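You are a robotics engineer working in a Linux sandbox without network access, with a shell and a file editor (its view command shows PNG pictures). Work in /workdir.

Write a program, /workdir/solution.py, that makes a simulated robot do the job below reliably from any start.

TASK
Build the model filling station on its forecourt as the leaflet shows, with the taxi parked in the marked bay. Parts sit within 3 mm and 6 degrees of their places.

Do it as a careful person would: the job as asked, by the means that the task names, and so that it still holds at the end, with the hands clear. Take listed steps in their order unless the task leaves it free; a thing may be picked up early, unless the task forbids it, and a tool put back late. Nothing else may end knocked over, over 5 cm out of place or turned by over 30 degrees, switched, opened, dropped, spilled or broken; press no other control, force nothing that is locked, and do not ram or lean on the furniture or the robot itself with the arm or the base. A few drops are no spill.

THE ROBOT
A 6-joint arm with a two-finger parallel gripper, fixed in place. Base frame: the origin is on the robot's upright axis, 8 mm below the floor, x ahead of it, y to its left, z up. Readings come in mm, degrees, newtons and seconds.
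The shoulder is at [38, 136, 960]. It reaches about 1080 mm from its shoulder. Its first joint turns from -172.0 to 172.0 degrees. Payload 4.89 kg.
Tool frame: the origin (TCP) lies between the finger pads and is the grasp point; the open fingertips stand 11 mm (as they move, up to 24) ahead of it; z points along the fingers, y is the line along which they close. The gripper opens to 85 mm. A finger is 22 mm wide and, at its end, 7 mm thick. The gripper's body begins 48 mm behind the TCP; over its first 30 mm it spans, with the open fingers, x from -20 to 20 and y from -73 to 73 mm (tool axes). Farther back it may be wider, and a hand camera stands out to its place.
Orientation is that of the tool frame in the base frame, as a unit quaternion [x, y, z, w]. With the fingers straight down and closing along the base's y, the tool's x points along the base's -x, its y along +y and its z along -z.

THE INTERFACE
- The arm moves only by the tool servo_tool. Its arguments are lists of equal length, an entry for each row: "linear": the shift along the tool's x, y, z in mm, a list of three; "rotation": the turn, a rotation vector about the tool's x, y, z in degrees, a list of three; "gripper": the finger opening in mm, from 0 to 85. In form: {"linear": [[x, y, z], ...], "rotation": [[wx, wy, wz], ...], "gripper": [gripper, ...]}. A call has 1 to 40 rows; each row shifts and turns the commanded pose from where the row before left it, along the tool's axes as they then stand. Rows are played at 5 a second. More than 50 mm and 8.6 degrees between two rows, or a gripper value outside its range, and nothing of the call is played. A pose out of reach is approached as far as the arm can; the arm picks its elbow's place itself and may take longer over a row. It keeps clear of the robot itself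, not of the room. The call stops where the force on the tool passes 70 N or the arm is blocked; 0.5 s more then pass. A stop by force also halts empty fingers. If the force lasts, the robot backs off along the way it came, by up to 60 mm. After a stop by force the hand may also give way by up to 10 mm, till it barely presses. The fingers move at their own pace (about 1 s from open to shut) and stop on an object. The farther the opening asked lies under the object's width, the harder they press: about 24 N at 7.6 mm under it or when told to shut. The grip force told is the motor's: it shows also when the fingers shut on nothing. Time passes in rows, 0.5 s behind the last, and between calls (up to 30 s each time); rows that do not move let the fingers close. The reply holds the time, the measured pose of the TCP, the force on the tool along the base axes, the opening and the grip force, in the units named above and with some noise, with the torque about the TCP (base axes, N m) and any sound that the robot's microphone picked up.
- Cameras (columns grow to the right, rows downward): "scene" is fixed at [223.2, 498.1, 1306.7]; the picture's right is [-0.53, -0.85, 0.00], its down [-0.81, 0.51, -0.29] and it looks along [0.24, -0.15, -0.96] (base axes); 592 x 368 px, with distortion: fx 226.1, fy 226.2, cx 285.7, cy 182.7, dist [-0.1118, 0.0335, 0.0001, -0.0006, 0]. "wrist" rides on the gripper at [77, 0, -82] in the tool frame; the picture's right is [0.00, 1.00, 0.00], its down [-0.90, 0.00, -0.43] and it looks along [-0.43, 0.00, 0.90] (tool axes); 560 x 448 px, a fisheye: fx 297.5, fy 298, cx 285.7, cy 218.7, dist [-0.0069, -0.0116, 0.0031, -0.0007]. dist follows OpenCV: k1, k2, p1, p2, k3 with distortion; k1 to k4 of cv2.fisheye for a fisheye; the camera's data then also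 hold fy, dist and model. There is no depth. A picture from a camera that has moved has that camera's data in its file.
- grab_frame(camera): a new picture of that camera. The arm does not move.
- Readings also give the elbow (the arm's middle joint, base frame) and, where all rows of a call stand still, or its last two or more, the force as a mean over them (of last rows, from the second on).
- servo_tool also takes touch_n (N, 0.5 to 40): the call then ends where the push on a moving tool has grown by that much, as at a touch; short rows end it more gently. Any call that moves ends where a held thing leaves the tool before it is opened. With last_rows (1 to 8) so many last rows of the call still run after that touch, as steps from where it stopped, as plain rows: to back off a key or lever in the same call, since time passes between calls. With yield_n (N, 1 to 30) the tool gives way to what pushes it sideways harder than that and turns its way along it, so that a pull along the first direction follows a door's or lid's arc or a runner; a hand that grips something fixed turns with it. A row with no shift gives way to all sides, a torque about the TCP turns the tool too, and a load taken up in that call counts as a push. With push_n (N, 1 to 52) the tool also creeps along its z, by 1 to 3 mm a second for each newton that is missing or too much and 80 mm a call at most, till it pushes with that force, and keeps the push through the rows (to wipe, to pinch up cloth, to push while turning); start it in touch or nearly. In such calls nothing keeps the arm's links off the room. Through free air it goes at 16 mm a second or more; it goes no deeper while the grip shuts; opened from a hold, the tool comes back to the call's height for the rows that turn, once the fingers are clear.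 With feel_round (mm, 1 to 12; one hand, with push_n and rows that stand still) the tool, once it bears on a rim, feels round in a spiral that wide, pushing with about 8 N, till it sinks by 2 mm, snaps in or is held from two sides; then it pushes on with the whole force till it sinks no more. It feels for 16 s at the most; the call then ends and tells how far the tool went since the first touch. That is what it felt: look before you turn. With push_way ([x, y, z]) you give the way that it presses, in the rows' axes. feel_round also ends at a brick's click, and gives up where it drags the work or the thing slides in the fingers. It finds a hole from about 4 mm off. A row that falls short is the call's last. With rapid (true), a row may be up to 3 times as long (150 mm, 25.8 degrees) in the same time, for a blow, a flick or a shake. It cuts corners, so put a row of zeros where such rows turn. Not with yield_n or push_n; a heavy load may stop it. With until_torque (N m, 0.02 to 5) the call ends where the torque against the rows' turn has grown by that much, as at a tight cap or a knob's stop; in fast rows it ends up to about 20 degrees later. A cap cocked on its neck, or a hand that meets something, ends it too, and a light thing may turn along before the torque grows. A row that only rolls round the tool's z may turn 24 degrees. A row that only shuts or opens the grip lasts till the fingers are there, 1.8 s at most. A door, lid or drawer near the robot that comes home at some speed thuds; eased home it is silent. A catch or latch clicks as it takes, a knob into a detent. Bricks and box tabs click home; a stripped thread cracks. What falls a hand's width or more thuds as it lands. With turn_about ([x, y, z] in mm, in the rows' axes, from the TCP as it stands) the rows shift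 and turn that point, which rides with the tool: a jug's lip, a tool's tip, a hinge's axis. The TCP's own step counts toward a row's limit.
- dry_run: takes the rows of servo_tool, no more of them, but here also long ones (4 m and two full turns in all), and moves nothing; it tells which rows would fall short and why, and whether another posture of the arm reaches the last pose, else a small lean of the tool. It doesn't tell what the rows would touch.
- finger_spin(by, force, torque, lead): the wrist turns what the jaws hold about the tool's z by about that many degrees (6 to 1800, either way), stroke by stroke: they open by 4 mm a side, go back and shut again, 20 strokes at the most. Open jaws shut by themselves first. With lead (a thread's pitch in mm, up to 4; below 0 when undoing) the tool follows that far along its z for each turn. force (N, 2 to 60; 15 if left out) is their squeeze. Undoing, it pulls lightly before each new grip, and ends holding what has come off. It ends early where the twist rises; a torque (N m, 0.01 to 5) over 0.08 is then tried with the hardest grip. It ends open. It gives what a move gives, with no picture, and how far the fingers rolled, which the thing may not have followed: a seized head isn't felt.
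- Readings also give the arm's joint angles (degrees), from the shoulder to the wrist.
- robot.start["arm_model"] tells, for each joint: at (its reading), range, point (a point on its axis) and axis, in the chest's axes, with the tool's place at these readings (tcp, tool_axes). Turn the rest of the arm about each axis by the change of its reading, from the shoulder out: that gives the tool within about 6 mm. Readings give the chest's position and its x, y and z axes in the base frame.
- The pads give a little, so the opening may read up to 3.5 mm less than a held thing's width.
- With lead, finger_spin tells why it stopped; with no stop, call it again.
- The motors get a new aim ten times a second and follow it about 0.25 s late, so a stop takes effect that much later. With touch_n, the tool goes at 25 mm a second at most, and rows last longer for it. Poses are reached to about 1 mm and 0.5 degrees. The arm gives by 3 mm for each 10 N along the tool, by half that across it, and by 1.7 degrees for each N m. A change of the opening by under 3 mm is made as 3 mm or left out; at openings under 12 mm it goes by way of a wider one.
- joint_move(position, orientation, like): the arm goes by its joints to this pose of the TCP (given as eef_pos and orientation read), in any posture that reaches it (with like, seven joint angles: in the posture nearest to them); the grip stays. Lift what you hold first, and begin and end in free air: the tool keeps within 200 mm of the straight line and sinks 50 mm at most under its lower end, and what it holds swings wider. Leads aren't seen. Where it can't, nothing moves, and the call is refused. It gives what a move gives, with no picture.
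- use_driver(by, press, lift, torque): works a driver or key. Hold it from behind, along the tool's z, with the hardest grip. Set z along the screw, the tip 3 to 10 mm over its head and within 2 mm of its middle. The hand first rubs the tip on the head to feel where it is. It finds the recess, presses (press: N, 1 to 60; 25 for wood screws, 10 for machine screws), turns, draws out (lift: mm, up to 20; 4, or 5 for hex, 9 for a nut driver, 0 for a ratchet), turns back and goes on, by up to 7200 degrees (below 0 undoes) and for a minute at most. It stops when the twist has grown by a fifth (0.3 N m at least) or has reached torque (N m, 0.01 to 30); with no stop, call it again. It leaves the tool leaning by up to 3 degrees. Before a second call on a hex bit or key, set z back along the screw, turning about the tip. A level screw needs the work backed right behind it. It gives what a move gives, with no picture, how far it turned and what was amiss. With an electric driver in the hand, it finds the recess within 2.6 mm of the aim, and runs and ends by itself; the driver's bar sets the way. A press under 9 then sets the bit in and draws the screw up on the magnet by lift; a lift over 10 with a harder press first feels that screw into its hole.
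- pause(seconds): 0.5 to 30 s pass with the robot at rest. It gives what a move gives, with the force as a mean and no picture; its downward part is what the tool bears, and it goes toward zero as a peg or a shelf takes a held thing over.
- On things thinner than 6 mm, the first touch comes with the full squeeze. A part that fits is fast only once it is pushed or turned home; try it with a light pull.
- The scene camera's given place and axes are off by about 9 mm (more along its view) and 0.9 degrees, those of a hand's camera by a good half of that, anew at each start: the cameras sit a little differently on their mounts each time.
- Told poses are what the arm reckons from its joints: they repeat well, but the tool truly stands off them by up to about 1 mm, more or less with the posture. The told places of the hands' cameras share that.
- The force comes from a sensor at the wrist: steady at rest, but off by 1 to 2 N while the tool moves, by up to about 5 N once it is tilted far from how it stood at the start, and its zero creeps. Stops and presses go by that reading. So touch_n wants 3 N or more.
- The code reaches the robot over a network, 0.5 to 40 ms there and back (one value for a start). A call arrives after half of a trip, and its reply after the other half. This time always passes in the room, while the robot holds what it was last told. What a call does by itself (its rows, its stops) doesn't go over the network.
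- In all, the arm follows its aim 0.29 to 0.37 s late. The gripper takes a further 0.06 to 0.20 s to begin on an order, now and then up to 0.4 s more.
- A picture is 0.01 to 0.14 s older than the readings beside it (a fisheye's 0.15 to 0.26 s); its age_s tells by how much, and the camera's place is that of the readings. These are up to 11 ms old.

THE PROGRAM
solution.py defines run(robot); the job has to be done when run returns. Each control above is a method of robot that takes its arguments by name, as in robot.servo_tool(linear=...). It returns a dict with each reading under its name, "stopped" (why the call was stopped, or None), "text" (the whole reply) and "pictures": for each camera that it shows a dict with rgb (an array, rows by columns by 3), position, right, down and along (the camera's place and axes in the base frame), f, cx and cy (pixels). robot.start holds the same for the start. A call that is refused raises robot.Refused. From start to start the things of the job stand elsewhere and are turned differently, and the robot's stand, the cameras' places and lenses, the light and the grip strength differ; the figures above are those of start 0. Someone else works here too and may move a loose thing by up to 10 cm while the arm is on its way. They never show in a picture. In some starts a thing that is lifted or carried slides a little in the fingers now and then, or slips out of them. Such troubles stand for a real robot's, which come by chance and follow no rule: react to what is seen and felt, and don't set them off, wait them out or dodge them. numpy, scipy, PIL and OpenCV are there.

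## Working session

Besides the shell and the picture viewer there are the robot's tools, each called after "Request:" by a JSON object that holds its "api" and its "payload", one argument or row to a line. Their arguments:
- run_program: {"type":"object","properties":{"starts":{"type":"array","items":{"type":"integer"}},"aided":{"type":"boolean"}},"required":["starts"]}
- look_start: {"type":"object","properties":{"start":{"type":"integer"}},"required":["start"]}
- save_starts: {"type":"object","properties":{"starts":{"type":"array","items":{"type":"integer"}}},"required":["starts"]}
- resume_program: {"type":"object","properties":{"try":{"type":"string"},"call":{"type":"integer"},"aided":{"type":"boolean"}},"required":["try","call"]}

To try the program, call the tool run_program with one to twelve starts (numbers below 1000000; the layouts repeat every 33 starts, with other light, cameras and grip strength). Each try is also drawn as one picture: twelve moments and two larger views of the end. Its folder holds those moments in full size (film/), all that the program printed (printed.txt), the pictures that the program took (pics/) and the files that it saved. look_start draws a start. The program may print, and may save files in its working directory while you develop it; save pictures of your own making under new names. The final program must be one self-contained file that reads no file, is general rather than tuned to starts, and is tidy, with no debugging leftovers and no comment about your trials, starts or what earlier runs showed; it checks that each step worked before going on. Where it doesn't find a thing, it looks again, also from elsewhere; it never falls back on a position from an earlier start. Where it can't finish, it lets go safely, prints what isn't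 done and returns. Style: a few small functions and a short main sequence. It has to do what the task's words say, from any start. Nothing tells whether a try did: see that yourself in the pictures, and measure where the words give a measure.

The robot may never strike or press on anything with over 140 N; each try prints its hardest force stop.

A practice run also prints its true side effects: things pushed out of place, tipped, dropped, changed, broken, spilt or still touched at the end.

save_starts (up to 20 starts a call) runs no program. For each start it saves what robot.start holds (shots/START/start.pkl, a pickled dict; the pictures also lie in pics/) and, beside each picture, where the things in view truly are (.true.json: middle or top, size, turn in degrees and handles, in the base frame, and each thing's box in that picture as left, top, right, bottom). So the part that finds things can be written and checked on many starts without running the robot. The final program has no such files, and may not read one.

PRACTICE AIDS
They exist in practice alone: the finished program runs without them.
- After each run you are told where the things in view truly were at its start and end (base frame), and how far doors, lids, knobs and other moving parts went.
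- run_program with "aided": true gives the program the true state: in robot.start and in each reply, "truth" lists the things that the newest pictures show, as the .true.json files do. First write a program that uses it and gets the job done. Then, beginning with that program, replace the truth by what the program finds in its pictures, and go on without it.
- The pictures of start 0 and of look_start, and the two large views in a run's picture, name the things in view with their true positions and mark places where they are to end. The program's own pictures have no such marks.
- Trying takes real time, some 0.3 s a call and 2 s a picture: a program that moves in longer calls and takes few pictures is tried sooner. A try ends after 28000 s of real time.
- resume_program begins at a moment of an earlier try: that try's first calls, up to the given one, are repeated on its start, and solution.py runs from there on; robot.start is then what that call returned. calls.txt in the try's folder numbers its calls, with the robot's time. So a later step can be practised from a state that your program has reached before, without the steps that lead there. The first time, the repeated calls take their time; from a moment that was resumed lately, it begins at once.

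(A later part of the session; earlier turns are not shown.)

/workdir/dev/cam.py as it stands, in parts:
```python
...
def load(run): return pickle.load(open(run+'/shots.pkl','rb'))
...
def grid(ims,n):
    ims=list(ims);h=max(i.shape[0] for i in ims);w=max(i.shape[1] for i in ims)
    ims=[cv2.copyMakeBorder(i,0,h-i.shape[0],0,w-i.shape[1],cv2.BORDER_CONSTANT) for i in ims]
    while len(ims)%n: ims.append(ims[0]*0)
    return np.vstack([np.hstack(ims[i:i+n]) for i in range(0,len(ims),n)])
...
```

Request:
{"api": "run_program", "payload": {
  "starts": [1,2,3,5,6,8,9,12,14],
  "aided": true
}}

```text
start 1: the program ran to its end; ended at 39 s after 33 calls; force stops 0; side effects: none; picture: runs/007_start1/film.png
truly, at the start (base frame, mm): model forecourt middle [549.0, 638.0, 781.0], turned -49.0 degrees; shop counter middle [625.0, 285.0, 765.0], turned 141.0 degrees; long wall middle [661.0, 426.0, 781.0], turned -49.0 degrees; window wall middle [615.0, 387.0, 781.0], turned -49.0 degrees; short wall middle [535.0, 357.0, 781.0], turned -49.0 degrees; short wall middle [574.0, 312.0, 781.0], turned -49.0 degrees; shop roof middle [721.0, 309.0, 765.0], turned -49.0 degrees; pump island middle [259.0, 746.0, 758.0], turned -53.0 degrees; green pump middle [207.0, 668.0, 775.0], turned -37.0 degrees; yellow pump middle [155.0, 729.0, 775.0], turned -57.0 degrees; canopy column middle [167.0, 845.0, 790.0], turned -49.0 degrees; canopy column middle [103.0, 789.0, 790.0], turned -49.0 degrees; forecourt canopy middle [320.0, 802.0, 763.0], turned -46.0 degrees; pole sign middle [372.0, 969.0, 793.0], turned 62.0 degrees; model taxi middle [583.0, 207.0, 767.0], turned -55.0 degrees; blue parts tray middle [623.0, 301.0, 753.0], turned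 -49.0 degrees
truly, at the end (base frame, mm): model forecourt middle [549.0, 638.0, 781.0], turned -49.0 degrees; long wall middle [661.0, 426.0, 781.0], turned -49.0 degrees; shop roof middle [721.0, 309.0, 765.0], turned -49.0 degrees; pump island middle [259.0, 746.0, 758.0], turned -53.0 degrees; green pump middle [207.0, 668.0, 775.0], turned -37.0 degrees; yellow pump middle [155.0, 729.0, 775.0], turned -57.0 degrees; canopy column middle [167.0, 845.0, 790.0], turned -49.0 degrees; canopy column middle [103.0, 789.0, 790.0], turned -49.0 degrees; forecourt canopy middle [320.0, 802.0, 763.0], turned -46.0 degrees; pole sign middle [372.0, 969.0, 793.0], turned 62.0 degrees; model taxi middle [583.0, 207.0, 767.0], turned -55.0 degrees; model filling station leaflet middle [723.0, 782.0, 878.0], turned -48.0 degrees; blue parts tray middle [623.0, 301.0, 753.0], turned -49.0 degrees; blue parts tray middle [226.0, 777.0, 753.0], turned -49.0 degrees

start 2: the program ran to its end; ended at 39 s after 33 calls; force stops 0; side effects: none; picture: runs/007_start2/film.png
truly, at the start (base frame, mm): model forecourt middle [588.0, 614.0, 783.0], turned -43.0 degrees; shop counter middle [705.0, 250.0, 768.0], turned -32.0 degrees; long wall middle [739.0, 411.0, 783.0], turned -43.0 degrees; window wall middle [698.0, 368.0, 783.0], turned -43.0 degrees; short wall middle [621.0, 329.0, 783.0], turned -43.0 degrees; short wall middle [665.0, 288.0, 783.0], turned -43.0 degrees; shop roof middle [812.0, 302.0, 767.0], turned -43.0 degrees; pump island middle [304.0, 691.0, 760.0], turned -48.0 degrees; green pump middle [260.0, 609.0, 777.0], turned -32.0 degrees; yellow pump middle [202.0, 664.0, 777.0], turned -52.0 degrees; canopy column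 middle [204.0, 781.0, 792.0], turned -44.0 degrees; canopy column middle [145.0, 720.0, 792.0], turned -44.0 degrees; forecourt canopy middle [455.0, 826.0, 761.0], turned -40.0 degrees; pole sign middle [355.0, 883.0, 795.0], turned -163.0 degrees; model taxi middle [686.0, 185.0, 770.0], turned -49.0 degrees; blue parts tray middle [715.0, 283.0, 755.0], turned -43.0 degrees
truly, at the end (base frame, mm): model forecourt middle [588.0, 614.0, 783.0], turned -43.0 degrees; shop counter middle [705.0, 250.0, 768.0], turned -32.0 degrees; window wall middle [698.0, 368.0, 783.0], turned -43.0 degrees; short wall middle [621.0, 329.0, 783.0], turned -43.0 degrees; short wall middle [665.0, 288.0, 783.0], turned -43.0 degrees; shop roof middle [812.0, 302.0, 767.0], turned -43.0 degrees; pump island middle [304.0, 691.0, 760.0], turned -48.0 degrees; green pump middle [260.0, 609.0, 777.0], turned -32.0 degrees; yellow pump middle [202.0, 664.0, 777.0], turned -52.0 degrees; canopy column middle [204.0, 781.0, 792.0], turned -44.0 degrees; canopy column middle [145.0, 720.0, 792.0], turned -44.0 degrees; forecourt canopy middle [455.0, 826.0, 761.0], turned -40.0 degrees; pole sign middle [355.0, 883.0, 795.0], turned -163.0 degrees; model taxi middle [686.0, 185.0, 770.0], turned -49.0 degrees; model filling station leaflet middle [781.0, 769.0, 881.0], turned -50.0 degrees; blue parts tray middle [269.0, 718.0, 755.0], turned -44.0 degrees

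start 3: the program ran to its end; ended at 40 s after 33 calls; force stops 0; side effects: none; picture: runs/007_start3/film.png
truly, at the start (base frame, mm): model forecourt middle [676.0, 564.0, 768.0], turned -51.0 degrees; shop counter middle [786.0, 147.0, 752.0], turned -153.0 degrees; long wall middle [792.0, 348.0, 768.0], turned -51.0 degrees; window wall middle [745.0, 311.0, 768.0], turned -51.0 degrees; short wall middle [664.0, 284.0, 768.0], turned -51.0 degrees; short wall middle [701.0, 237.0, 768.0], turned -51.0 degrees; shop roof middle [849.0, 230.0, 752.0], turned -51.0 degrees; pump island middle [378.0, 678.0, 745.0], turned -57.0 degrees; green pump middle [321.0, 604.0, 762.0], turned -41.0 degrees; yellow pump middle [273.0, 668.0, 762.0], turned -61.0 degrees; canopy column middle [293.0, 783.0, 777.0], turned -53.0 degrees; canopy column middle [225.0, 732.0, 777.0], turned -53.0 degrees; forecourt canopy middle [555.0, 865.0, 746.0], turned -75.0 degrees; pole sign middle [345.0, 784.0, 784.0], turned 20.0 degrees; model taxi middle [707.0, 132.0, 754.0], turned -57.0 degrees; blue parts tray middle [750.0, 225.0, 740.0], turned -51.0 degrees
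truly, at the end (base frame, mm): model forecourt middle [676.0, 564.0, 768.0], turned -51.0 degrees; shop counter middle [786.0, 147.0, 752.0], turned -153.0 degrees; long wall middle [792.0, 348.0, 768.0], turned -51.0 degrees; window wall middle [745.0, 311.0, 768.0], turned -51.0 degrees; short wall middle [664.0, 284.0, 768.0], turned -51.0 degrees; short wall middle [701.0, 237.0, 768.0], turned -51.0 degrees; shop roof middle [849.0, 230.0, 752.0], turned -51.0 degrees; pump island middle [378.0, 678.0, 745.0], turned -57.0 degrees; green pump middle [321.0, 604.0, 762.0], turned -41.0 degrees; yellow pump middle [273.0, 668.0, 762.0], turned -61.0 degrees; canopy column middle [293.0, 783.0, 777.0], turned -53.0 degrees; canopy column middle [225.0, 732.0, 777.0], turned -53.0 degrees; forecourt canopy middle [555.0, 865.0, 746.0], turned -75.0 degrees; pole sign middle [345.0, 784.0, 784.0], turned 20.0 degrees; model taxi middle [707.0, 132.0, 754.0], turned -57.0 degrees; model filling station leaflet middle [870.0, 697.0, 866.0], turned -51.0 degrees

start 5: the program ran to its end; ended at 40 s after 33 calls; force stops 0; side effects: none; picture: runs/007_start5/film.png
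truly, at the start (base frame, mm): model forecourt middle [615.0, 544.0, 769.0], turned -47.0 degrees; shop counter middle [678.0, 197.0, 754.0], turned 35.0 degrees; long wall middle [741.0, 320.0, 769.0], turned -50.0 degrees; window wall middle [695.0, 282.0, 769.0], turned -50.0 degrees; short wall middle [614.0, 254.0, 769.0], turned -50.0 degrees; short wall middle [652.0, 208.0, 769.0], turned -50.0 degrees; shop roof middle [800.0, 202.0, 753.0], turned -50.0 degrees; pump island middle [313.0, 652.0, 746.0], turned -58.0 degrees; green pump middle [255.0, 579.0, 764.0], turned -42.0 degrees; yellow pump middle [207.0, 644.0, 764.0], turned -62.0 degrees; canopy column middle [229.0, 758.0, 778.0], turned -54.0 degrees; canopy column middle [160.0, 708.0, 778.0], turned -54.0 degrees; forecourt canopy middle [435.0, 879.0, 747.0], turned -78.0 degrees; pole sign middle [500.0, 752.0, 781.0], turned -73.0 degrees; model taxi middle [671.0, 97.0, 756.0], turned -114.0 degrees; blue parts tray middle [701.0, 196.0, 741.0], turned -50.0 degrees
truly, at the end (base frame, mm): model forecourt middle [615.0, 544.0, 769.0], turned -47.0 degrees; shop counter middle [678.0, 197.0, 754.0], turned 35.0 degrees; long wall middle [741.0, 320.0, 769.0], turned -50.0 degrees; window wall middle [695.0, 282.0, 769.0], turned -50.0 degrees; short wall middle [614.0, 254.0, 769.0], turned -50.0 degrees; short wall middle [652.0, 208.0, 769.0], turned -50.0 degrees; shop roof middle [800.0, 202.0, 753.0], turned -50.0 degrees; pump island middle [313.0, 652.0, 746.0], turned -58.0 degrees; green pump middle [255.0, 579.0, 764.0], turned -42.0 degrees; yellow pump middle [207.0, 644.0, 764.0], turned -62.0 degrees; canopy column middle [229.0, 758.0, 778.0], turned -54.0 degrees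; canopy column middle [160.0, 708.0, 778.0], turned -54.0 degrees; forecourt canopy middle [435.0, 879.0, 747.0], turned -78.0 degrees; pole sign middle [500.0, 752.0, 781.0], turned -73.0 degrees; model taxi middle [671.0, 97.0, 756.0], turned -114.0 degrees; model filling station leaflet middle [781.0, 729.0, 867.0], turned -54.0 degrees

start 6: the program ran to its end; ended at 40 s after 33 calls; force stops 0; side effects: none; picture: runs/007_start6/film.png
truly, at the start (base frame, mm): model forecourt middle [556.0, 667.0, 780.0], turned -40.0 degrees; shop counter middle [665.0, 338.0, 764.0], turned 43.0 degrees; long wall middle [716.0, 482.0, 780.0], turned -43.0 degrees; window wall middle [675.0, 438.0, 780.0], turned -43.0 degrees; short wall middle [599.0, 400.0, 780.0], turned -43.0 degrees; short wall middle [643.0, 359.0, 780.0], turned -43.0 degrees; shop roof middle [790.0, 373.0, 764.0], turned -43.0 degrees; pump island middle [266.0, 738.0, 757.0], turned -44.0 degrees; green pump middle [226.0, 653.0, 774.0], turned -28.0 degrees; yellow pump middle [165.0, 705.0, 774.0], turned -48.0 degrees; canopy column middle [160.0, 821.0, 789.0], turned -40.0 degrees; canopy column middle [105.0, 757.0, 789.0], turned -40.0 degrees; forecourt canopy middle [317.0, 803.0, 762.0], turned -37.0 degrees; pole sign middle [371.0, 932.0, 792.0], turned -49.0 degrees; model taxi middle [664.0, 255.0, 766.0], turned -49.0 degrees; blue parts tray middle [228.0, 763.0, 752.0], turned -40.0 degrees
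truly, at the end (base frame, mm): model forecourt middle [556.0, 667.0, 780.0], turned -40.0 degrees; long wall middle [716.0, 482.0, 780.0], turned -43.0 degrees; pump island middle [266.0, 738.0, 757.0], turned -44.0 degrees; green pump middle [226.0, 653.0, 774.0], turned -28.0 degrees; yellow pump middle [165.0, 705.0, 774.0], turned -48.0 degrees; canopy column middle [160.0, 821.0, 789.0], turned -40.0 degrees; canopy column middle [105.0, 757.0, 789.0], turned -40.0 degrees; forecourt canopy middle [317.0, 803.0, 762.0], turned -37.0 degrees; pole sign middle [371.0, 932.0, 792.0], turned -49.0 degrees; model taxi middle [664.0, 255.0, 766.0], turned -49.0 degrees; model filling station leaflet middle [725.0, 838.0, 878.0], turned -39.0 degrees; blue parts tray middle [228.0, 763.0, 752.0], turned -40.0 degrees; blue parts tray middle [693.0, 354.0, 752.0], turned -43.0 degrees

start 8: the program ran to its end; ended at 40 s after 33 calls; force stops 0; side effects: none; picture: runs/007_start8/film.png
truly, at the start (base frame, mm): model forecourt middle [554.0, 690.0, 777.0], turned -43.0 degrees; shop counter middle [625.0, 331.0, 761.0], turned -47.0 degrees; long wall middle [723.0, 508.0, 777.0], turned -41.0 degrees; window wall middle [683.0, 463.0, 777.0], turned -41.0 degrees; short wall middle [608.0, 423.0, 777.0], turned -41.0 degrees; short wall middle [653.0, 383.0, 777.0], turned -41.0 degrees; shop roof middle [799.0, 401.0, 761.0], turned -41.0 degrees; pump island middle [249.0, 765.0, 754.0], turned -44.0 degrees; green pump middle [210.0, 681.0, 771.0], turned -28.0 degrees; yellow pump middle [149.0, 732.0, 771.0], turned -48.0 degrees; canopy column middle [143.0, 849.0, 786.0], turned -40.0 degrees; canopy column middle [88.0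, 784.0, 786.0], turned -40.0 degrees; forecourt canopy middle [301.0, 830.0, 759.0], turned -37.0 degrees; pole sign middle [284.0, 943.0, 789.0], turned -96.0 degrees; model taxi middle [706.0, 258.0, 763.0], turned -135.0 degrees
truly, at the end (base frame, mm): model forecourt middle [554.0, 690.0, 777.0], turned -43.0 degrees; shop counter middle [625.0, 331.0, 761.0], turned -47.0 degrees; long wall middle [723.0, 508.0, 777.0], turned -41.0 degrees; window wall middle [683.0, 463.0, 777.0], turned -41.0 degrees; short wall middle [608.0, 423.0, 777.0], turned -41.0 degrees; short wall middle [653.0, 383.0, 777.0], turned -41.0 degrees; shop roof middle [799.0, 401.0, 761.0], turned -41.0 degrees; pump island middle [249.0, 765.0, 754.0], turned -44.0 degrees; green pump middle [210.0, 681.0, 771.0], turned -28.0 degrees; yellow pump middle [149.0, 732.0, 771.0], turned -48.0 degrees; canopy column middle [143.0, 849.0, 786.0], turned -40.0 degrees; canopy column middle [88.0, 784.0, 786.0], turned -40.0 degrees; forecourt canopy middle [301.0, 830.0, 759.0], turned -37.0 degrees; pole sign middle [284.0, 943.0, 789.0], turned -96.0 degrees; model taxi middle [706.0, 258.0, 763.0], turned -135.0 degrees; model filling station leaflet middle [735.0, 854.0, 875.0], turned -42.0 degrees

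start 9: the program ran to its end; ended at 39 s after 33 calls; force stops 0; side effects: none; picture: runs/007_start9/film.png
truly, at the start (base frame, mm): model forecourt middle [709.0, 471.0, 772.0], turned -44.0 degrees; shop counter middle [766.0, 14.0, 756.0], turned 166.0 degrees; long wall middle [841.0, 258.0, 772.0], turned -50.0 degrees; window wall middle [795.0, 219.0, 772.0], turned -50.0 degrees; short wall middle [714.0, 191.0, 772.0], turned -50.0 degrees; short wall middle [752.0, 145.0, 772.0], turned -50.0 degrees; shop roof middle [900.0, 140.0, 756.0], turned -50.0 degrees; pump island middle [410.0, 574.0, 749.0], turned -53.0 degrees; green pump middle [358.0, 496.0, 766.0], turned -37.0 degrees; yellow pump middle [306.0, 557.0, 766.0], turned -57.0 degrees; canopy column middle [318.0, 673.0, 781.0], turned -49.0 degrees; canopy column middle [253.0, 618.0, 781.0], turned -49.0 degrees; forecourt canopy middle [557.0, 705.0, 750.0], turned -32.0 degrees; pole sign middle [451.0, 657.0, 788.0], turned 150.0 degrees; model taxi middle [704.0, 86.0, 758.0], turned -51.0 degrees; blue parts tray middle [801.0, 134.0, 744.0], turned -50.0 degrees
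truly, at the end (base frame, mm): model forecourt middle [709.0, 471.0, 772.0], turned -44.0 degrees; shop counter middle [766.0, 14.0, 756.0], turned 166.0 degrees; long wall middle [841.0, 258.0, 772.0], turned -50.0 degrees; window wall middle [795.0, 219.0, 772.0], turned -50.0 degrees; short wall middle [714.0, 191.0, 772.0], turned -50.0 degrees; short wall middle [752.0, 145.0, 772.0], turned -50.0 degrees; shop roof middle [900.0, 140.0, 756.0], turned -50.0 degrees; pump island middle [410.0, 574.0, 749.0], turned -53.0 degrees; green pump middle [358.0, 496.0, 766.0], turned -37.0 degrees; yellow pump middle [306.0, 557.0, 766.0], turned -57.0 degrees; canopy column middle [318.0, 673.0, 781.0], turned -49.0 degrees; canopy column middle [253.0, 618.0, 781.0], turned -49.0 degrees; forecourt canopy middle [557.0, 705.0, 750.0], turned -32.0 degrees; pole sign middle [451.0, 657.0, 788.0], turned 150.0 degrees; model taxi middle [704.0, 86.0, 758.0], turned -51.0 degrees; model filling station leaflet middle [864.0, 641.0, 869.0], turned -48.0 degrees

start 12: the program ran to its end; ended at 40 s after 33 calls; force stops 0; side effects: none; picture: runs/007_start12/film.png
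truly, at the start (base frame, mm): model forecourt middle [661.0, 637.0, 774.0], turned -46.0 degrees; shop counter middle [764.0, 304.0, 758.0], turned -137.0 degrees; long wall middle [817.0, 440.0, 774.0], turned -50.0 degrees; window wall middle [771.0, 401.0, 774.0], turned -50.0 degrees; short wall middle [691.0, 372.0, 774.0], turned -50.0 degrees; short wall middle [729.0, 326.0, 774.0], turned -50.0 degrees; shop roof middle [845.0, 266.0, 758.0], turned -144.0 degrees; pump island middle [347.0, 719.0, 751.0], turned -52.0 degrees; green pump middle [297.0, 640.0, 768.0], turned -36.0 degrees; yellow pump middle [243.0, 700.0, 768.0], turned -56.0 degrees; canopy column middle [253.0, 816.0, 783.0], turned -48.0 degrees; canopy column middle [190.0, 759.0, 783.0], turned -48.0 degrees; forecourt canopy middle [535.0, 857.0, 752.0], turned 133.0 degrees; pole sign middle [411.0, 976.0, 786.0], turned -88.0 degrees; model taxi middle [744.0, 196.0, 760.0], turned 153.0 degrees
truly, at the end (base frame, mm): model forecourt middle [661.0, 637.0, 774.0], turned -46.0 degrees; shop counter middle [764.0, 304.0, 758.0], turned -137.0 degrees; long wall middle [817.0, 440.0, 774.0], turned -50.0 degrees; window wall middle [771.0, 401.0, 774.0], turned -50.0 degrees; short wall middle [691.0, 372.0, 774.0], turned -50.0 degrees; short wall middle [729.0, 326.0, 774.0], turned -50.0 degrees; shop roof middle [845.0, 266.0, 758.0], turned -144.0 degrees; pump island middle [347.0, 719.0, 751.0], turned -52.0 degrees; green pump middle [297.0, 640.0, 768.0], turned -36.0 degrees; yellow pump middle [243.0, 700.0, 768.0], turned -56.0 degrees; canopy column middle [253.0, 816.0, 783.0], turned -48.0 degrees; canopy column middle [190.0, 759.0, 783.0], turned -48.0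 degrees; forecourt canopy middle [535.0, 857.0, 752.0], turned 133.0 degrees; pole sign middle [411.0, 976.0, 786.0], turned -88.0 degrees; model taxi middle [744.0, 196.0, 760.0], turned 153.0 degrees; model filling station leaflet middle [822.0, 813.0, 871.0], turned -43.0 degrees

start 14: the program ran to its end; ended at 41 s after 33 calls; force stops 0; side effects: none; picture: runs/007_start14/film.png
truly, at the start (base frame, mm): model forecourt middle [656.0, 652.0, 767.0], turned -44.0 degrees; shop counter middle [684.0, 189.0, 747.0], turned 109.0 degrees; long wall middle [644.0, 355.0, 767.0], turned 46.0 degrees; window wall middle [687.0, 313.0, 767.0], turned 46.0 degrees; short wall middle [724.0, 236.0, 767.0], turned 46.0 degrees; short wall middle [765.0, 279.0, 767.0], turned 46.0 degrees; shop roof middle [755.0, 426.0, 751.0], turned 46.0 degrees; pump island middle [362.0, 729.0, 744.0], turned -48.0 degrees; green pump middle [317.0, 647.0, 761.0], turned -32.0 degrees; yellow pump middle [260.0, 703.0, 761.0], turned -52.0 degrees; canopy column middle [261.0, 820.0, 776.0], turned -44.0 degrees; canopy column middle [202.0, 759.0, 776.0], turned -44.0 degrees; forecourt canopy middle [417.0, 791.0, 749.0], turned -41.0 degrees; pole sign middle [420.0, 918.0, 779.0], turned -10.0 degrees; model taxi middle [869.0, 297.0, 753.0], turned 40.0 degrees; blue parts tray middle [326.0, 757.0, 739.0], turned -44.0 degrees
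truly, at the end (base frame, mm): model forecourt middle [656.0, 652.0, 767.0], turned -44.0 degrees; shop counter middle [684.0, 189.0, 747.0], turned 109.0 degrees; long wall middle [644.0, 355.0, 767.0], turned 46.0 degrees; window wall middle [687.0, 313.0, 767.0], turned 46.0 degrees; short wall middle [724.0, 236.0, 767.0], turned 46.0 degrees; short wall middle [765.0, 279.0, 767.0], turned 46.0 degrees; shop roof middle [755.0, 426.0, 751.0], turned 46.0 degrees; pump island middle [362.0, 729.0, 744.0], turned -48.0 degrees; green pump middle [317.0, 647.0, 761.0], turned -32.0 degrees; yellow pump middle [260.0, 703.0, 761.0], turned -52.0 degrees; canopy column middle [261.0, 820.0, 776.0], turned -44.0 degrees; canopy column middle [202.0, 759.0, 776.0], turned -44.0 degrees; forecourt canopy middle [417.0, 791.0, 749.0], turned -41.0 degrees; pole sign middle [420.0, 918.0, 779.0], turned -10.0 degrees; model taxi middle [869.0, 297.0, 753.0], turned 40.0 degrees; model filling station leaflet middle [817.0, 827.0, 865.0], turned -49.0 degrees
```

```bash
cd /workdir/dev; python3 -c "
from cam import *
a=[];b=[]
for s in [1,2,3,5,6,8,9,12,14]:
    S=load(f'../runs/007_start{s}')
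    f=lambda i:S[i]['rgb'][::-1,::-1,::-1]
    a.append(f(10)[130:340,90:470])
    if s in (1,3,5,6,9,14): b+= [cv2.resize(f(i)[60:420,60:500],None,fx=.85,fy=.85,interpolation=cv2.INTER_AREA) for i in (6,8)]
cv2.imwrite('m.png',grid(a,3));cv2.imwrite('m2.png',grid(b,4))
"
```

```text
(no output)
```

View /workdir/dev/m.png

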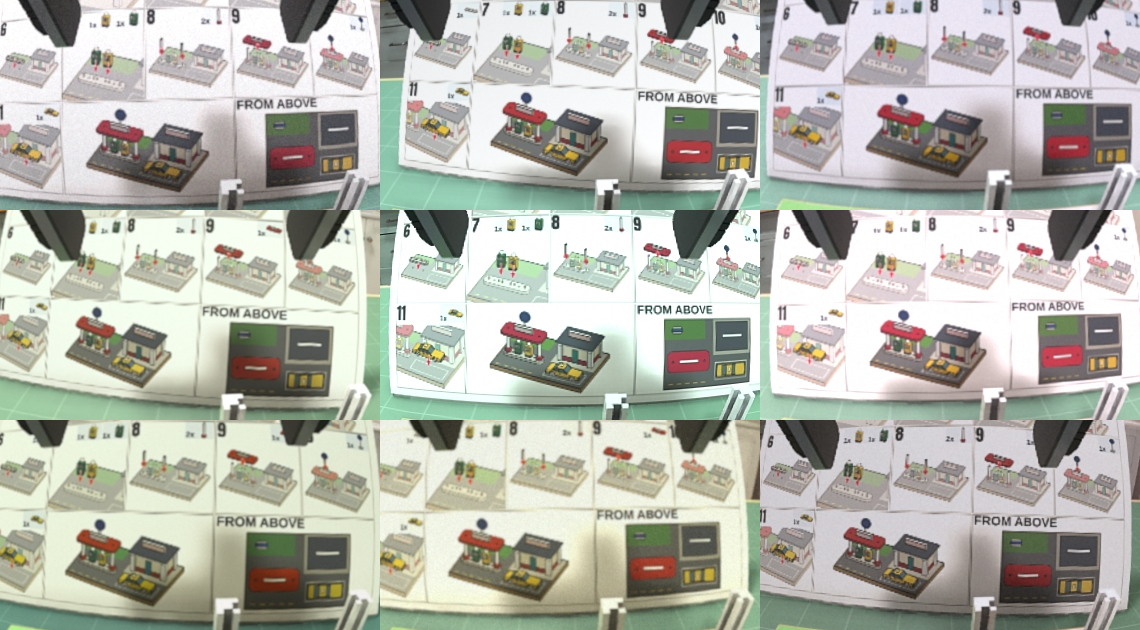

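View /workdir/dev/m2.png

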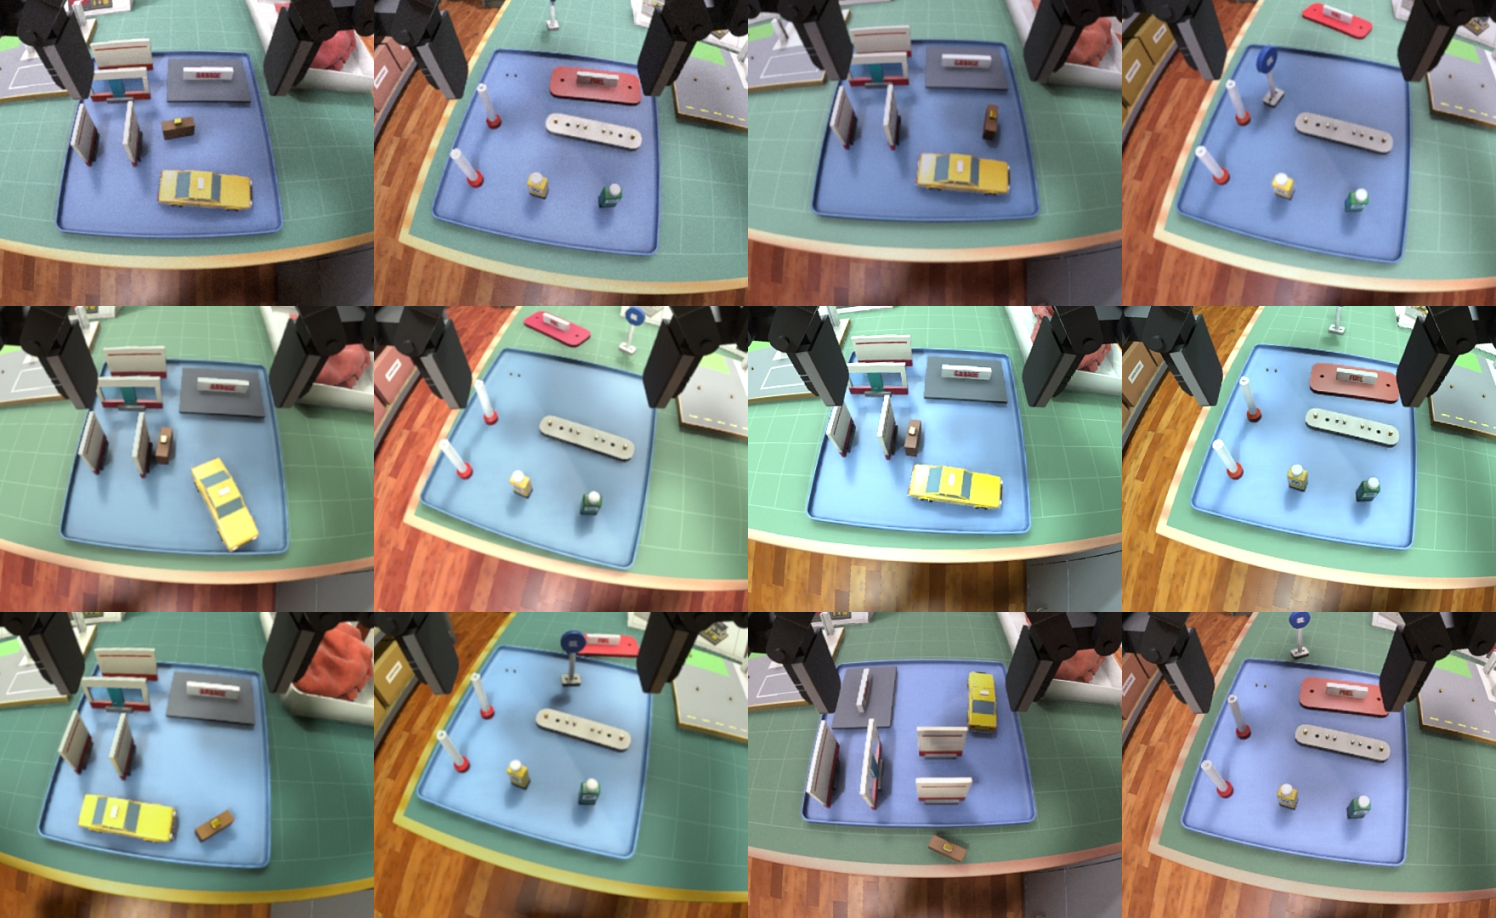

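```bash
cd /workdir; mkdir -p src; cat > src/a_geometry.py <<'E'
"""Builds the model filling station and parks the taxi in its bay.

Every part is modelled as a few coloured convex solids. The hand camera is calibrated on the
forecourt, parts are found by colour and measured by their edges, and each one is aimed by a
picture that shows both the held part and its place.
"""
from collections import namedtuple
from functools import lru_cache
from itertools import product

import cv2
import numpy as np
from numpy.linalg import inv, norm
from scipy.spatial import ConvexHull
from scipy.spatial.transform import Rotation


# ---------------------------------------------------------------- poses (mm, degrees, 4 x 4)

def frame(rotation, position):
    T = np.eye(4)
    T[:3, :3], T[:3, 3] = rotation.as_matrix(), position
    return T


def pose(x=0, y=0, z=0, yaw=0, pitch=0, roll=0):
    return frame(Rotation.from_euler("ZYX", [yaw, pitch, roll], degrees=True), [x, y, z])


def motion(step):
    """The pose for a shift (first three numbers) and a rotation vector (last three)."""
    return frame(Rotation.from_rotvec(step[3:6], degrees=True), step[:3])


def between(a, b):
    """Shift and rotation vector that lead from pose a to pose b, in a's axes."""
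    T = inv(a) @ b
    return np.r_[T[:3, 3], Rotation.from_matrix(T[:3, :3]).as_rotvec(degrees=True)]


def carry(T, points):
    return np.asarray(points) @ T[:3, :3].T + T[:3, 3]


def raised(T, height):
    return pose(z=height) @ T


def bearing(vector):
    return np.degrees(np.arctan2(vector[1], vector[0]))


def unit(vectors):
    return vectors / (norm(vectors, axis=-1, keepdims=True) + 1e-9)


# ---------------------------------------------------------------- shapes

PALETTE = {"white": (225, 225, 220), "cream": (205, 200, 180), "grey": (165, 165, 170),
           "slate": (105, 108, 118), "black": (35, 35, 40), "red": (190, 55, 60),
           "yellow": (225, 205, 70), "brass": (150, 125, 55), "brown": (115, 80, 55),
           "green": (35, 105, 70), "lawn": (160, 220, 140), "teal": (40, 125, 135),
           "navy": (45, 65, 135), "glass": (110, 135, 150), "wood": (190, 165, 110)}
COLOURS = list(PALETTE)
RGB = np.array(list(PALETTE.values()), float)
BACKDROP = -1


def block(colour, length, width, bottom, top, x=0, y=0, rounding=0):
    """An upright prism with rounded corners, as (colour, corner points)."""
    arc = np.radians(np.linspace(0, 90, 1 if not rounding else 4 if rounding < 4 else 6))
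    quarter = np.c_[length / 2 + rounding * (np.cos(arc) - 1), width / 2 + rounding * (np.sin(arc) - 1)]
    return colour, np.array([[x + sx * u, y + sy * v, z] for u, v in quarter
                             for sx, sy, z in product((-1, 1), (-1, 1), (bottom, top))])


def rod(colour, diameter, bottom, top, x=0, y=0):
    return block(colour, diameter, diameter, bottom, top, x, y, diameter / 2)


def wrap(*solids):
    """One convex solid round several."""
    return solids[0][0], np.vstack([corners for _, corners in solids])


def peg(diameter, bottom, top, x, y=0, colour="brass"):
    return wrap(rod(colour, diameter, bottom, top - 1.5, x, y), rod(colour, diameter - 2.5, bottom, top, x, y))


def hull_edges(hull, spacing):
    """Points along the true edges of a convex hull, each with its edge's direction."""
    found = []
    for i, k in product(range(len(hull.simplices)), range(3)):
        j = hull.neighbors[i, k]
        if j > i and hull.equations[i, :3] @ hull.equations[j, :3] < 0.9999:
            a, b = hull.points[np.delete(hull.simplices[i], k)]
            count = max(1, round(norm(b - a) / spacing))
            found += [np.r_[a + (b - a) * (n + 0.5) / count, unit(b - a)] for n in range(count)]
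    return found


class Shape:
    """A body made of coloured convex solids."""

    def __init__(self, solids, spacing=3):
        hulls = [ConvexHull(np.unique(corners.round(6), axis=0)) for _, corners in solids]
        planes = [np.unique(hull.equations.round(4), axis=0) for hull in hulls]
        counts = [len(p) for p in planes]
        self.planes = np.vstack(planes)
        self.first = np.cumsum([0] + counts[:-1])
        self.owner = np.repeat(np.arange(len(solids)), counts)
        self.colours = np.array([COLOURS.index(colour) for colour, _ in solids])
        self.corners = np.vstack([hull.points for hull in hulls])
        edges = np.array([edge for hull in hulls for edge in hull_edges(hull, spacing)])
        edges = edges[self.distance(edges[:, :3]) > -0.05]
        self.points, self.tangents = edges[:, :3], edges[:, 3:]
        self.middle = (self.corners.min(0) + self.corners.max(0)) / 2
        self.radius = norm(self.corners - self.middle, axis=1).max()

    def distance(self, points):
        """About how far each point lies outside the body (below 0 inside)."""
        heights = points @ self.planes[:, :3].T + self.planes[:, 3]
        return np.maximum.reduceat(heights, self.first, axis=1).min(1)

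    def cast(self, eye, points):
        """Follows sight lines through points: mm from each point to the hit, its colour and normal."""
        slope = unit(points - eye) @ self.planes[:, :3].T + 1e-12
        depth = -(self.planes[:, :3] @ eye + self.planes[:, 3]) / slope
        entering = np.where(slope < 0, depth, 0)
        near = np.maximum.reduceat(entering, self.first, axis=1)
        far = np.minimum.reduceat(np.where(slope > 0, depth, 1e6), self.first, axis=1)
        near[near >= far] = 1e6
        solid, hit = near.argmin(1), near.min(1)
        plane = (entering * (self.owner == solid[:, None])).argmax(1)
        return (hit - norm(points - eye, axis=1), np.where(hit < 1e6, self.colours[solid], BACKDROP),
                self.planes[plane, :3])

    def outline(self, eye, most=700):
        """The edges that show from eye: points, directions across them, colours on both sides."""
        some = np.linspace(0, len(self.points) - 1, min(most, len(self.points))).astype(int)
        some = some[self.cast(eye, self.points[some])[0] > -0.3]
        points = self.points[some]
        across = unit(np.cross(self.tangents[some], points - eye))
        (d1, c1, n1), (d2, c2, n2) = (self.cast(eye, points + side * across) for side in (-0.04, 0.04))
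        shows = (c1 != c2) | (c1 != BACKDROP) & ((abs(d1 - d2) > 4) | ((n1 * n2).sum(1) < 0.6))
        return points[shows], across[shows], c1[shows], c2[shows]
E
cat > src/b_models.py <<'E'


DECK = 14
SHOP_X, SHOP_Y = 78, 48
ISLAND_X, ISLAND_Y = -73, -22
BAY_X, BAY_Y = 75, -54


def forecourt_solids():
    def paint(colour, length, width, x, y):
        return block(colour, length, width, DECK - 1, DECK + 0.01, x, y)

    solids = [block("wood", 300, 200, 0, DECK), block("grey", 298, 198, DECK - 1, DECK + 0.005),
              paint("lawn", 129, 57, -84.5, 70.5), paint("white", 141, 106, 78.5, 46)]
    solids += [paint("yellow", 15, 3, -128 + 26 * n, -86) for n in range(5)]
    for s in (-1, 1):
        solids += [paint("white", 122.4, 2.4, BAY_X, BAY_Y + 26 * s), paint("white", 2.4, 49.6, BAY_X + 60 * s, BAY_Y),
                   peg(5, DECK, DECK + 6, ISLAND_X + 35 * s, ISLAND_Y), peg(4, DECK, DECK + 6, SHOP_X + 12 * s, 52),
                   peg(4, DECK, DECK + 6, -110 + 7 * s, 66)]
        solids += [block("white", 14, 14, DECK, 70, SHOP_X + 48 * s, SHOP_Y + 31 * t) for t in (-1, 1)]
    return solids


def wall_solids(length):
    return [block("red", length, 5, 0, 12), block("cream", length, 5, 12, 62),
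            block("red", length - 10, 5.02, 49.5, 52.5)]


def window_wall_solids():
    return [block("red", 89, 5, 0, 14), block("cream", 89, 5, 48, 62), block("teal", 18, 5.02, 0.1, 48),
            block("cream", 5.5, 5, 14, 48, -41.75), block("cream", 5.5, 5, 14, 48, 41.75)]


def island_solids():
    solids = [block("white", 128, 30, 0, 8, rounding=14)]
    for s in (-1, 1):
        solids += [rod("black", 5.8, 7, 8.01, 35 * s), peg(5, 8, 16, 51 * s), peg(4, 8, 15, 22 * s), peg(4, 8, 15, 12 * s)]
    return solids


def pump_solids(colour):
    return [block("black", 20, 14, 0, 7, rounding=1.5), block(colour, 20, 14, 7, 37, rounding=1.5),
            block("white", 14, 14.02, 21, 33), block("black", 10, 14.04, 23, 25.6), block("black", 10, 14.04, 28.4, 31),
            wrap(rod("white", 13, 42, 47), rod("white", 8, 39, 50))]


def sign_solids():
    colour, disc = rod("navy", 34, -4.5, 4.5)
    return [block("white", 28, 20, 0, 7, rounding=3), rod("white", 8, 7, 61), (colour, carry(pose(z=77, roll=90), disc)),
            rod("black", 4.8, 6, 7.01, -7), rod("black", 4.8, 6, 7.01, 7)]


def taxi_solids():
    return [wrap(block("yellow", 102, 38, 5, 16, rounding=3), block("yellow", 94, 34, 5, 20, -2, rounding=3)),
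            wrap(block("glass", 50, 32, 19, 20, -8.5), block("glass", 22, 29, 19, 31, -7)),
            block("yellow", 23, 30, 31, 32, -7), block("white", 6, 12, 32, 35, -7)]


FORECOURT = Shape(forecourt_solids(), spacing=6)
COUNTER = Shape([block("brown", 40, 14, 0, 25), block("brass", 10, 8, 25, 31)], spacing=2)
LONG_WALL, SHORT_WALL = Shape(wall_solids(89), spacing=2), Shape(wall_solids(55), spacing=2)
WINDOW_WALL = Shape(window_wall_solids(), spacing=2)
ROOF = Shape([block("slate", 100, 70, 0, 7), block("slate", 120, 86, 7, 11), block("white", 72, 7, 11, 30)])
ISLAND = Shape(island_solids())
GREEN_PUMP, YELLOW_PUMP = Shape(pump_solids("green"), spacing=2), Shape(pump_solids("yellow"), spacing=2)
COLUMN = Shape([wrap(rod("red", 20, 0, 7), rod("red", 14, 0, 10)), rod("white", 12, 10, 73),
                peg(5, 73, 80, 0, colour="white")])
CANOPY = Shape([block("red", 136, 60, 0, 8, rounding=14), block("white", 60, 7, 8, 26),
                rod("black", 5.8, 7, 8.01, -51), rod("black", 5.8, 7, 8.01, 51)])
SIGN, TAXI = Shape(sign_solids()), Shape(taxi_solids())


def tip_length(opening):
    """How far the fingertips stand ahead of the TCP: the fingers swing on 57 mm links."""
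    return np.sqrt(57.15 ** 2 - (opening / 2 - 5.5) ** 2) - 33


@lru_cache(maxsize=None)
def hand_shape(opening, margin=0):
    """The gripper in the tool frame, grown by a margin."""
    gap, tip = opening / 2, tip_length(opening)

    def slab(half_x, inner, outer, z, side):
        return block("black", 2 * (half_x + margin), outer - inner + 2 * margin, z - 0.1, z + margin, 0, side * (inner + outer) / 2)

    solids = [block("black", 64 + 2 * margin, 80, -100, -62 + margin)]
    for s in (-1, 1):
        solids += [wrap(slab(11, gap, gap + 7, tip, s), slab(11, gap, gap + 14, tip - 16, s), slab(11, gap, gap + 15, tip - 38, s)),
                   wrap(slab(19, gap + 2, gap + 31, tip - 39, s), slab(20, min(gap, 12), gap / 4 + 63, -78, s))]
    return Shape(solids, spacing=100)
E
cat > src/c_vision.py <<'E'


# ---------------------------------------------------------------- pictures

def tool_pose(reading):
    return frame(Rotation.from_quat(reading["orientation"]), reading["eef_pos"])


def camera_pose(picture):
    axes = np.array([picture["right"], picture["down"], picture["along"]]).T
    return frame(Rotation.from_matrix(axes), picture["position"])


def sample(image, pixels):
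    """Bilinear look-up of an (n, m, 2) array of pixel places."""
    return cv2.remap(image, pixels.astype(np.float32), None, cv2.INTER_LINEAR)


class View:
    """A picture of the hand camera with the poses of the tool and of the camera."""

    def __init__(self, picture, tool, opening, mount, gains):
        self.picture, self.tool, self.opening, self.mount = picture, tool, opening, mount
        self.rgb = cv2.GaussianBlur(picture["rgb"].astype(np.float32), (0, 0), 0.7)
        self.gains = gains

    @property
    def camera(self):
        return self.tool @ self.mount

    def project(self, points):
        """Pixels of points given in the camera's frame."""
        p = self.picture
        radius = np.hypot(points[..., 0], points[..., 1]) + 1e-9
        angle = np.minimum(np.arctan2(radius, points[..., 2]), 1.5)
        scale = angle * np.polyval([*p["dist"][3::-1], 1], angle ** 2) / radius
        return points[..., :2] * scale[..., None] * [p["f"], p["fy"]] + [p["cx"], p["cy"]]

    def shows(self, points, margin=2):
        """Which points (camera frame) are in the picture and not behind the gripper."""
        pixels, size = self.project(points), np.array(self.rgb.shape[1::-1])
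        inside = ((pixels > 6) & (pixels < size - 7)).all(1) & (unit(points)[:, 2] > 0.58)
        hand = hand_shape(round(self.opening), margin)
        return inside & (hand.cast(self.mount[:3, 3], carry(self.mount, points))[0] > 0)


# ---------------------------------------------------------------- measuring by edges

Edges = namedtuple("Edges", "points pixels normals weights")
Fit = namedtuple("Fit", "values spread support")


def find_edges(view, shape, T, reach, screens=()):
    """Seeks each visible edge of a shape within reach pixels; T and screens are in the camera's frame."""
    points, across, before, after = shape.outline(inv(T)[:3, 3], 1500)
    keep = view.shows(carry(T, points))
    for other, place in screens:
        keep &= other.cast(inv(place)[:3, 3], carry(inv(place) @ T, points))[0] > 1
    points, across, before, after = points[keep], across[keep], before[keep], after[keep]
    pixels = view.project(carry(T, points))
    if not len(points):
        return Edges(points, pixels, pixels, np.zeros(0))
    normals = unit(view.project(carry(T, points + 0.1 * across)) - pixels)
    offsets = np.arange(-reach - 1, reach + 1.1, 0.5)
    line = pixels[:, None] + offsets[:, None] * normals[:, None]
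    profile = sum(sample(view.rgb, line + k * normals[:, None, ::-1] * [1, -1]) for k in (-1, 0, 1)) / 3
    change = profile[:, 2:] - profile[:, :-2]
    strength = norm(change, axis=2)
    expected = (RGB[after] - RGB[before]) * ((before != BACKDROP) & (after != BACKDROP))[:, None]
    right_way = (change * expected[:, None]).sum(2) >= 0
    left, middle, right = strength[:, :-2], strength[:, 1:-1], strength[:, 2:]
    peaks = (middle >= left) & (middle > right) & (middle > 4) & right_way[:, 1:-1]
    merit = peaks * middle * np.exp(-(offsets[2:-2] / reach) ** 2)
    best = np.arange(len(points)), merit.argmax(1)
    fraction = 0.5 * (left - right)[best] / np.minimum((left + right - 2 * middle)[best], -1e-3)
    shift = offsets[2:-2][best[1]] + 0.5 * np.clip(fraction, -1, 1)
    return Edges(points, pixels + shift[:, None] * normals, normals, peaks[best] * np.minimum(middle[best] / 18, 1))


def fit(shape, views, placing, slack, reaches=(5, 3, 2), screens=()):
    """Fits the numbers that placing(values, view) turns into a shape's pose in a view's camera.

    They start at zero and are believed to lie within slack of it. The support is the share
    of the edges that were found where the result puts them.
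    """
    values, belief = np.zeros(len(slack)), np.diag(1 / np.square(slack))
    for reach in reaches:
        found = [find_edges(v, shape, placing(values, v), reach, [(s, inv(v.camera) @ T) for s, T in screens]) for v in views]
        strength = np.concatenate([e.weights for e in found])

        def misses(x):
            return np.concatenate([((v.project(carry(placing(x, v), e.points)) - e.pixels) * e.normals).sum(1)
                                   for v, e in zip(views, found)])

        start = misses(values)
        slopes = np.array([misses(values + step) - start for step in 0.01 * np.eye(len(values))]).T / 0.01
        step = np.zeros(len(values))
        for scale in np.geomspace(reach, reach / 4, 8):
            weights = strength / (1 + ((start + slopes @ step) / scale) ** 2)
            normal = slopes.T * weights @ slopes + belief
            step = -np.linalg.solve(normal, slopes.T * weights @ start + belief @ values)
        values = values + step
    support = ((abs(misses(values)) < 1.2) & (strength > 0)).sum() / max(len(strength), 20)
    return Fit(values, np.sqrt(np.diag(inv(normal))), support)


LEVEL = [10, 10, 1.5, 0.01, 0.01, 10]


def measure(shape, place, views, slack=LEVEL, **options):
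    """Refines the pose of something that stands still; slack is along and about the base's axes."""
    pivot = pose(*carry(place, shape.middle))

    def moved(values):
        return pivot @ motion(values) @ inv(pivot) @ place

    result = fit(shape, views, lambda values, view: inv(view.camera) @ moved(values), slack, **options)
    return moved(result.values), result.support


def calibrate(views, court):
    """The camera's true mount and the forecourt's pose, from views of it from several sides."""
    result = fit(FORECOURT, views, lambda x, view: inv(view.camera @ motion(x[6:])) @ court @ motion(x),
                 [20, 20, 20, 0.05, 0.05, 5, 4, 4, 4, 0.6, 0.6, 0.6], reaches=(12, 8, 5, 3, 2, 2))
    return views[0].mount @ motion(result.values[6:]), court @ motion(result.values), result.support
E
cat > dev/lib.py <<'E'
import glob,pickle,json,time,sys
for f in sorted(glob.glob('/workdir/src/[a-e]*.py')): exec(compile(open(f).read(),f,'exec'))
from cam import grid
np.set_printoptions(suppress=True,precision=2,linewidth=170)
NOM=frame(Rotation.from_matrix([[6.4e-4,-.90262,-.43043],[1,6.1e-4,2.1e-4],[7e-5,-.43043,.90262]]),[76.84,.44,-81.08])
def views_of(run):
    S=pickle.load(open(f'/workdir/runs/{run}/shots.pkl','rb'))
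    return [View(s,camera_pose(s)@inv(NOM),s['opening'],NOM,np.ones(3)) for s in S]
SH={'model forecourt':FORECOURT,'shop counter':COUNTER,'long wall':LONG_WALL,'window wall':WINDOW_WALL,'short wall':SHORT_WALL,'shop roof':ROOF,'pump island':ISLAND,'green pump':GREEN_PUMP,'yellow pump':YELLOW_PUMP,'canopy column':COLUMN,'forecourt canopy':CANOPY,'pole sign':SIGN,'model taxi':TAXI}
def truth(s):
    T=json.load(open(f'/workdir/shots/{s}/pics/000_scene.true.json'))['things']
    return [(t['name'],pose(*t['centre'][:2],t['foot_top_z'][0],t['yaw']+90*(t['name']=='short wall'))) for t in T if t['name'] in SH]
def draw(v,shape,place,k=4,pad=15,screens=(),size=None,found=True):
    T=inv(v.camera)@place; e=find_edges(v,shape,T,2,[(s,inv(v.camera)@P) for s,P in screens])
    c=v.project(carry(T,shape.corners)); lo=np.clip(c.min(0)-pad,0,[550,440]).astype(int); hi=np.clip(c.max(0)+pad,lo+5,[560,448]).astype(int)
    if size: k=size/max(hi-lo)
    im=cv2.resize(v.picture['rgb'][lo[1]:hi[1],lo[0]:hi[0],::-1],None,fx=k,fy=k,interpolation=cv2.INTER_CUBIC)
    for p,q,w in zip(v.project(carry(T,e.points)),e.pixels,e.weights):
        ok=w>0 and norm(p-q)<1.2
        cv2.circle(im,tuple(np.round(((p-lo+.5)*k-.5)*8).astype(int).tolist()),8,(255,0,255) if ok else (0,0,255) if w>0 else (255,255,0),-1,cv2.LINE_AA,3)
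    return np.ascontiguousarray(im[::-1,::-1])
E
cat > dev/t1.py <<'E'
from lib import *
out={}
for s in [0,1,2,3,5,6,8,9,12,14]:
    V=views_of(f'007_start{s}')[:6] if s else views_of('005_start0')[:10]
    F=truth(s)[0][1]; t=time.time()
    m,c,sup=calibrate(V,F)
    for v in V: v.mount=m
    print(s,between(NOM,m),between(F,c),round(sup,2),round(time.time()-t,1),'per view std',np.std([between(c,measure(FORECOURT,c,[v],reaches=(2,2))[0]) for v in V],0)[[0,1,2,5]])
    out[s]=(m,c)
    if s==0: cv2.imwrite('m.png',grid([draw(V[i],FORECOURT,c,size=800) for i in (2,9)],2))
pickle.dump(out,open('cal.pkl','wb'))
E
cd dev; python3 t1.py
```

```text
0 [-5.87  0.31 -0.3   0.47 -0.25 -0.36] [-0.61 -0.85 -0.05 -0.01  0.09  0.2 ] 0.86 0.8 per view std [0.28 0.16 0.23 0.06]
1 [-1.2  -1.04 -0.   -0.59  0.04  0.66] [ 0.83 -0.2   1.46 -0.03  0.01 -0.02] 0.86 0.5 per view std [0.13 0.28 0.35 0.06]
2 [-4.81 -0.34  6.97 -0.13  0.33 -0.13] [ 0.79  0.38  2.66 -0.03  0.08  0.19] 0.86 0.6 per view std [0.18 0.21 0.2  0.04]
3 [ 3.03 -6.24  2.85  0.48  0.45 -0.22] [ 0.37  0.15  1.73 -0.    0.05 -0.09] 0.85 0.5 per view std [0.13 0.26 0.27 0.1 ]
5 [ 0.08  2.51  0.31 -0.01  0.3   0.09] [ 0.17  0.32  2.05 -0.03  0.06  0.39] 0.87 0.5 per view std [0.09 0.4  0.28 0.07]
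6 [ 0.89  3.88  2.    0.8   0.77 -0.3 ] [ 0.29 -0.13  1.98 -0.04  0.06  0.16] 0.88 0.7 per view std [0.17 0.1  0.28 0.07]
8 [ 2.86  2.07 -4.35 -0.24  0.   -0.28] [ 0.    1.1   3.97 -0.01  0.09  0.24] 0.87 0.5 per view std [0.17 0.24 0.32 0.04]
9 [-4.75 -5.99  7.99 -0.31  0.15 -0.25] [-0.1  -0.6   1.51 -0.05  0.03 -0.33] 0.84 0.5 per view std [0.18 0.31 0.32 0.06]
12 [ 1.99 -3.38  8.03 -0.13 -0.12 -0.57] [-0.43 -0.13  1.76 -0.05  0.04  0.57] 0.85 0.5 per view std [0.13 0.26 0.28 0.05]
14 [-2.9   1.74 -5.21  0.24 -0.46  0.13] [ 0.34  0.96  2.46 -0.06  0.11 -0.02] 0.9 0.5 per view std [0.1  0.22 0.29 0.03]
```

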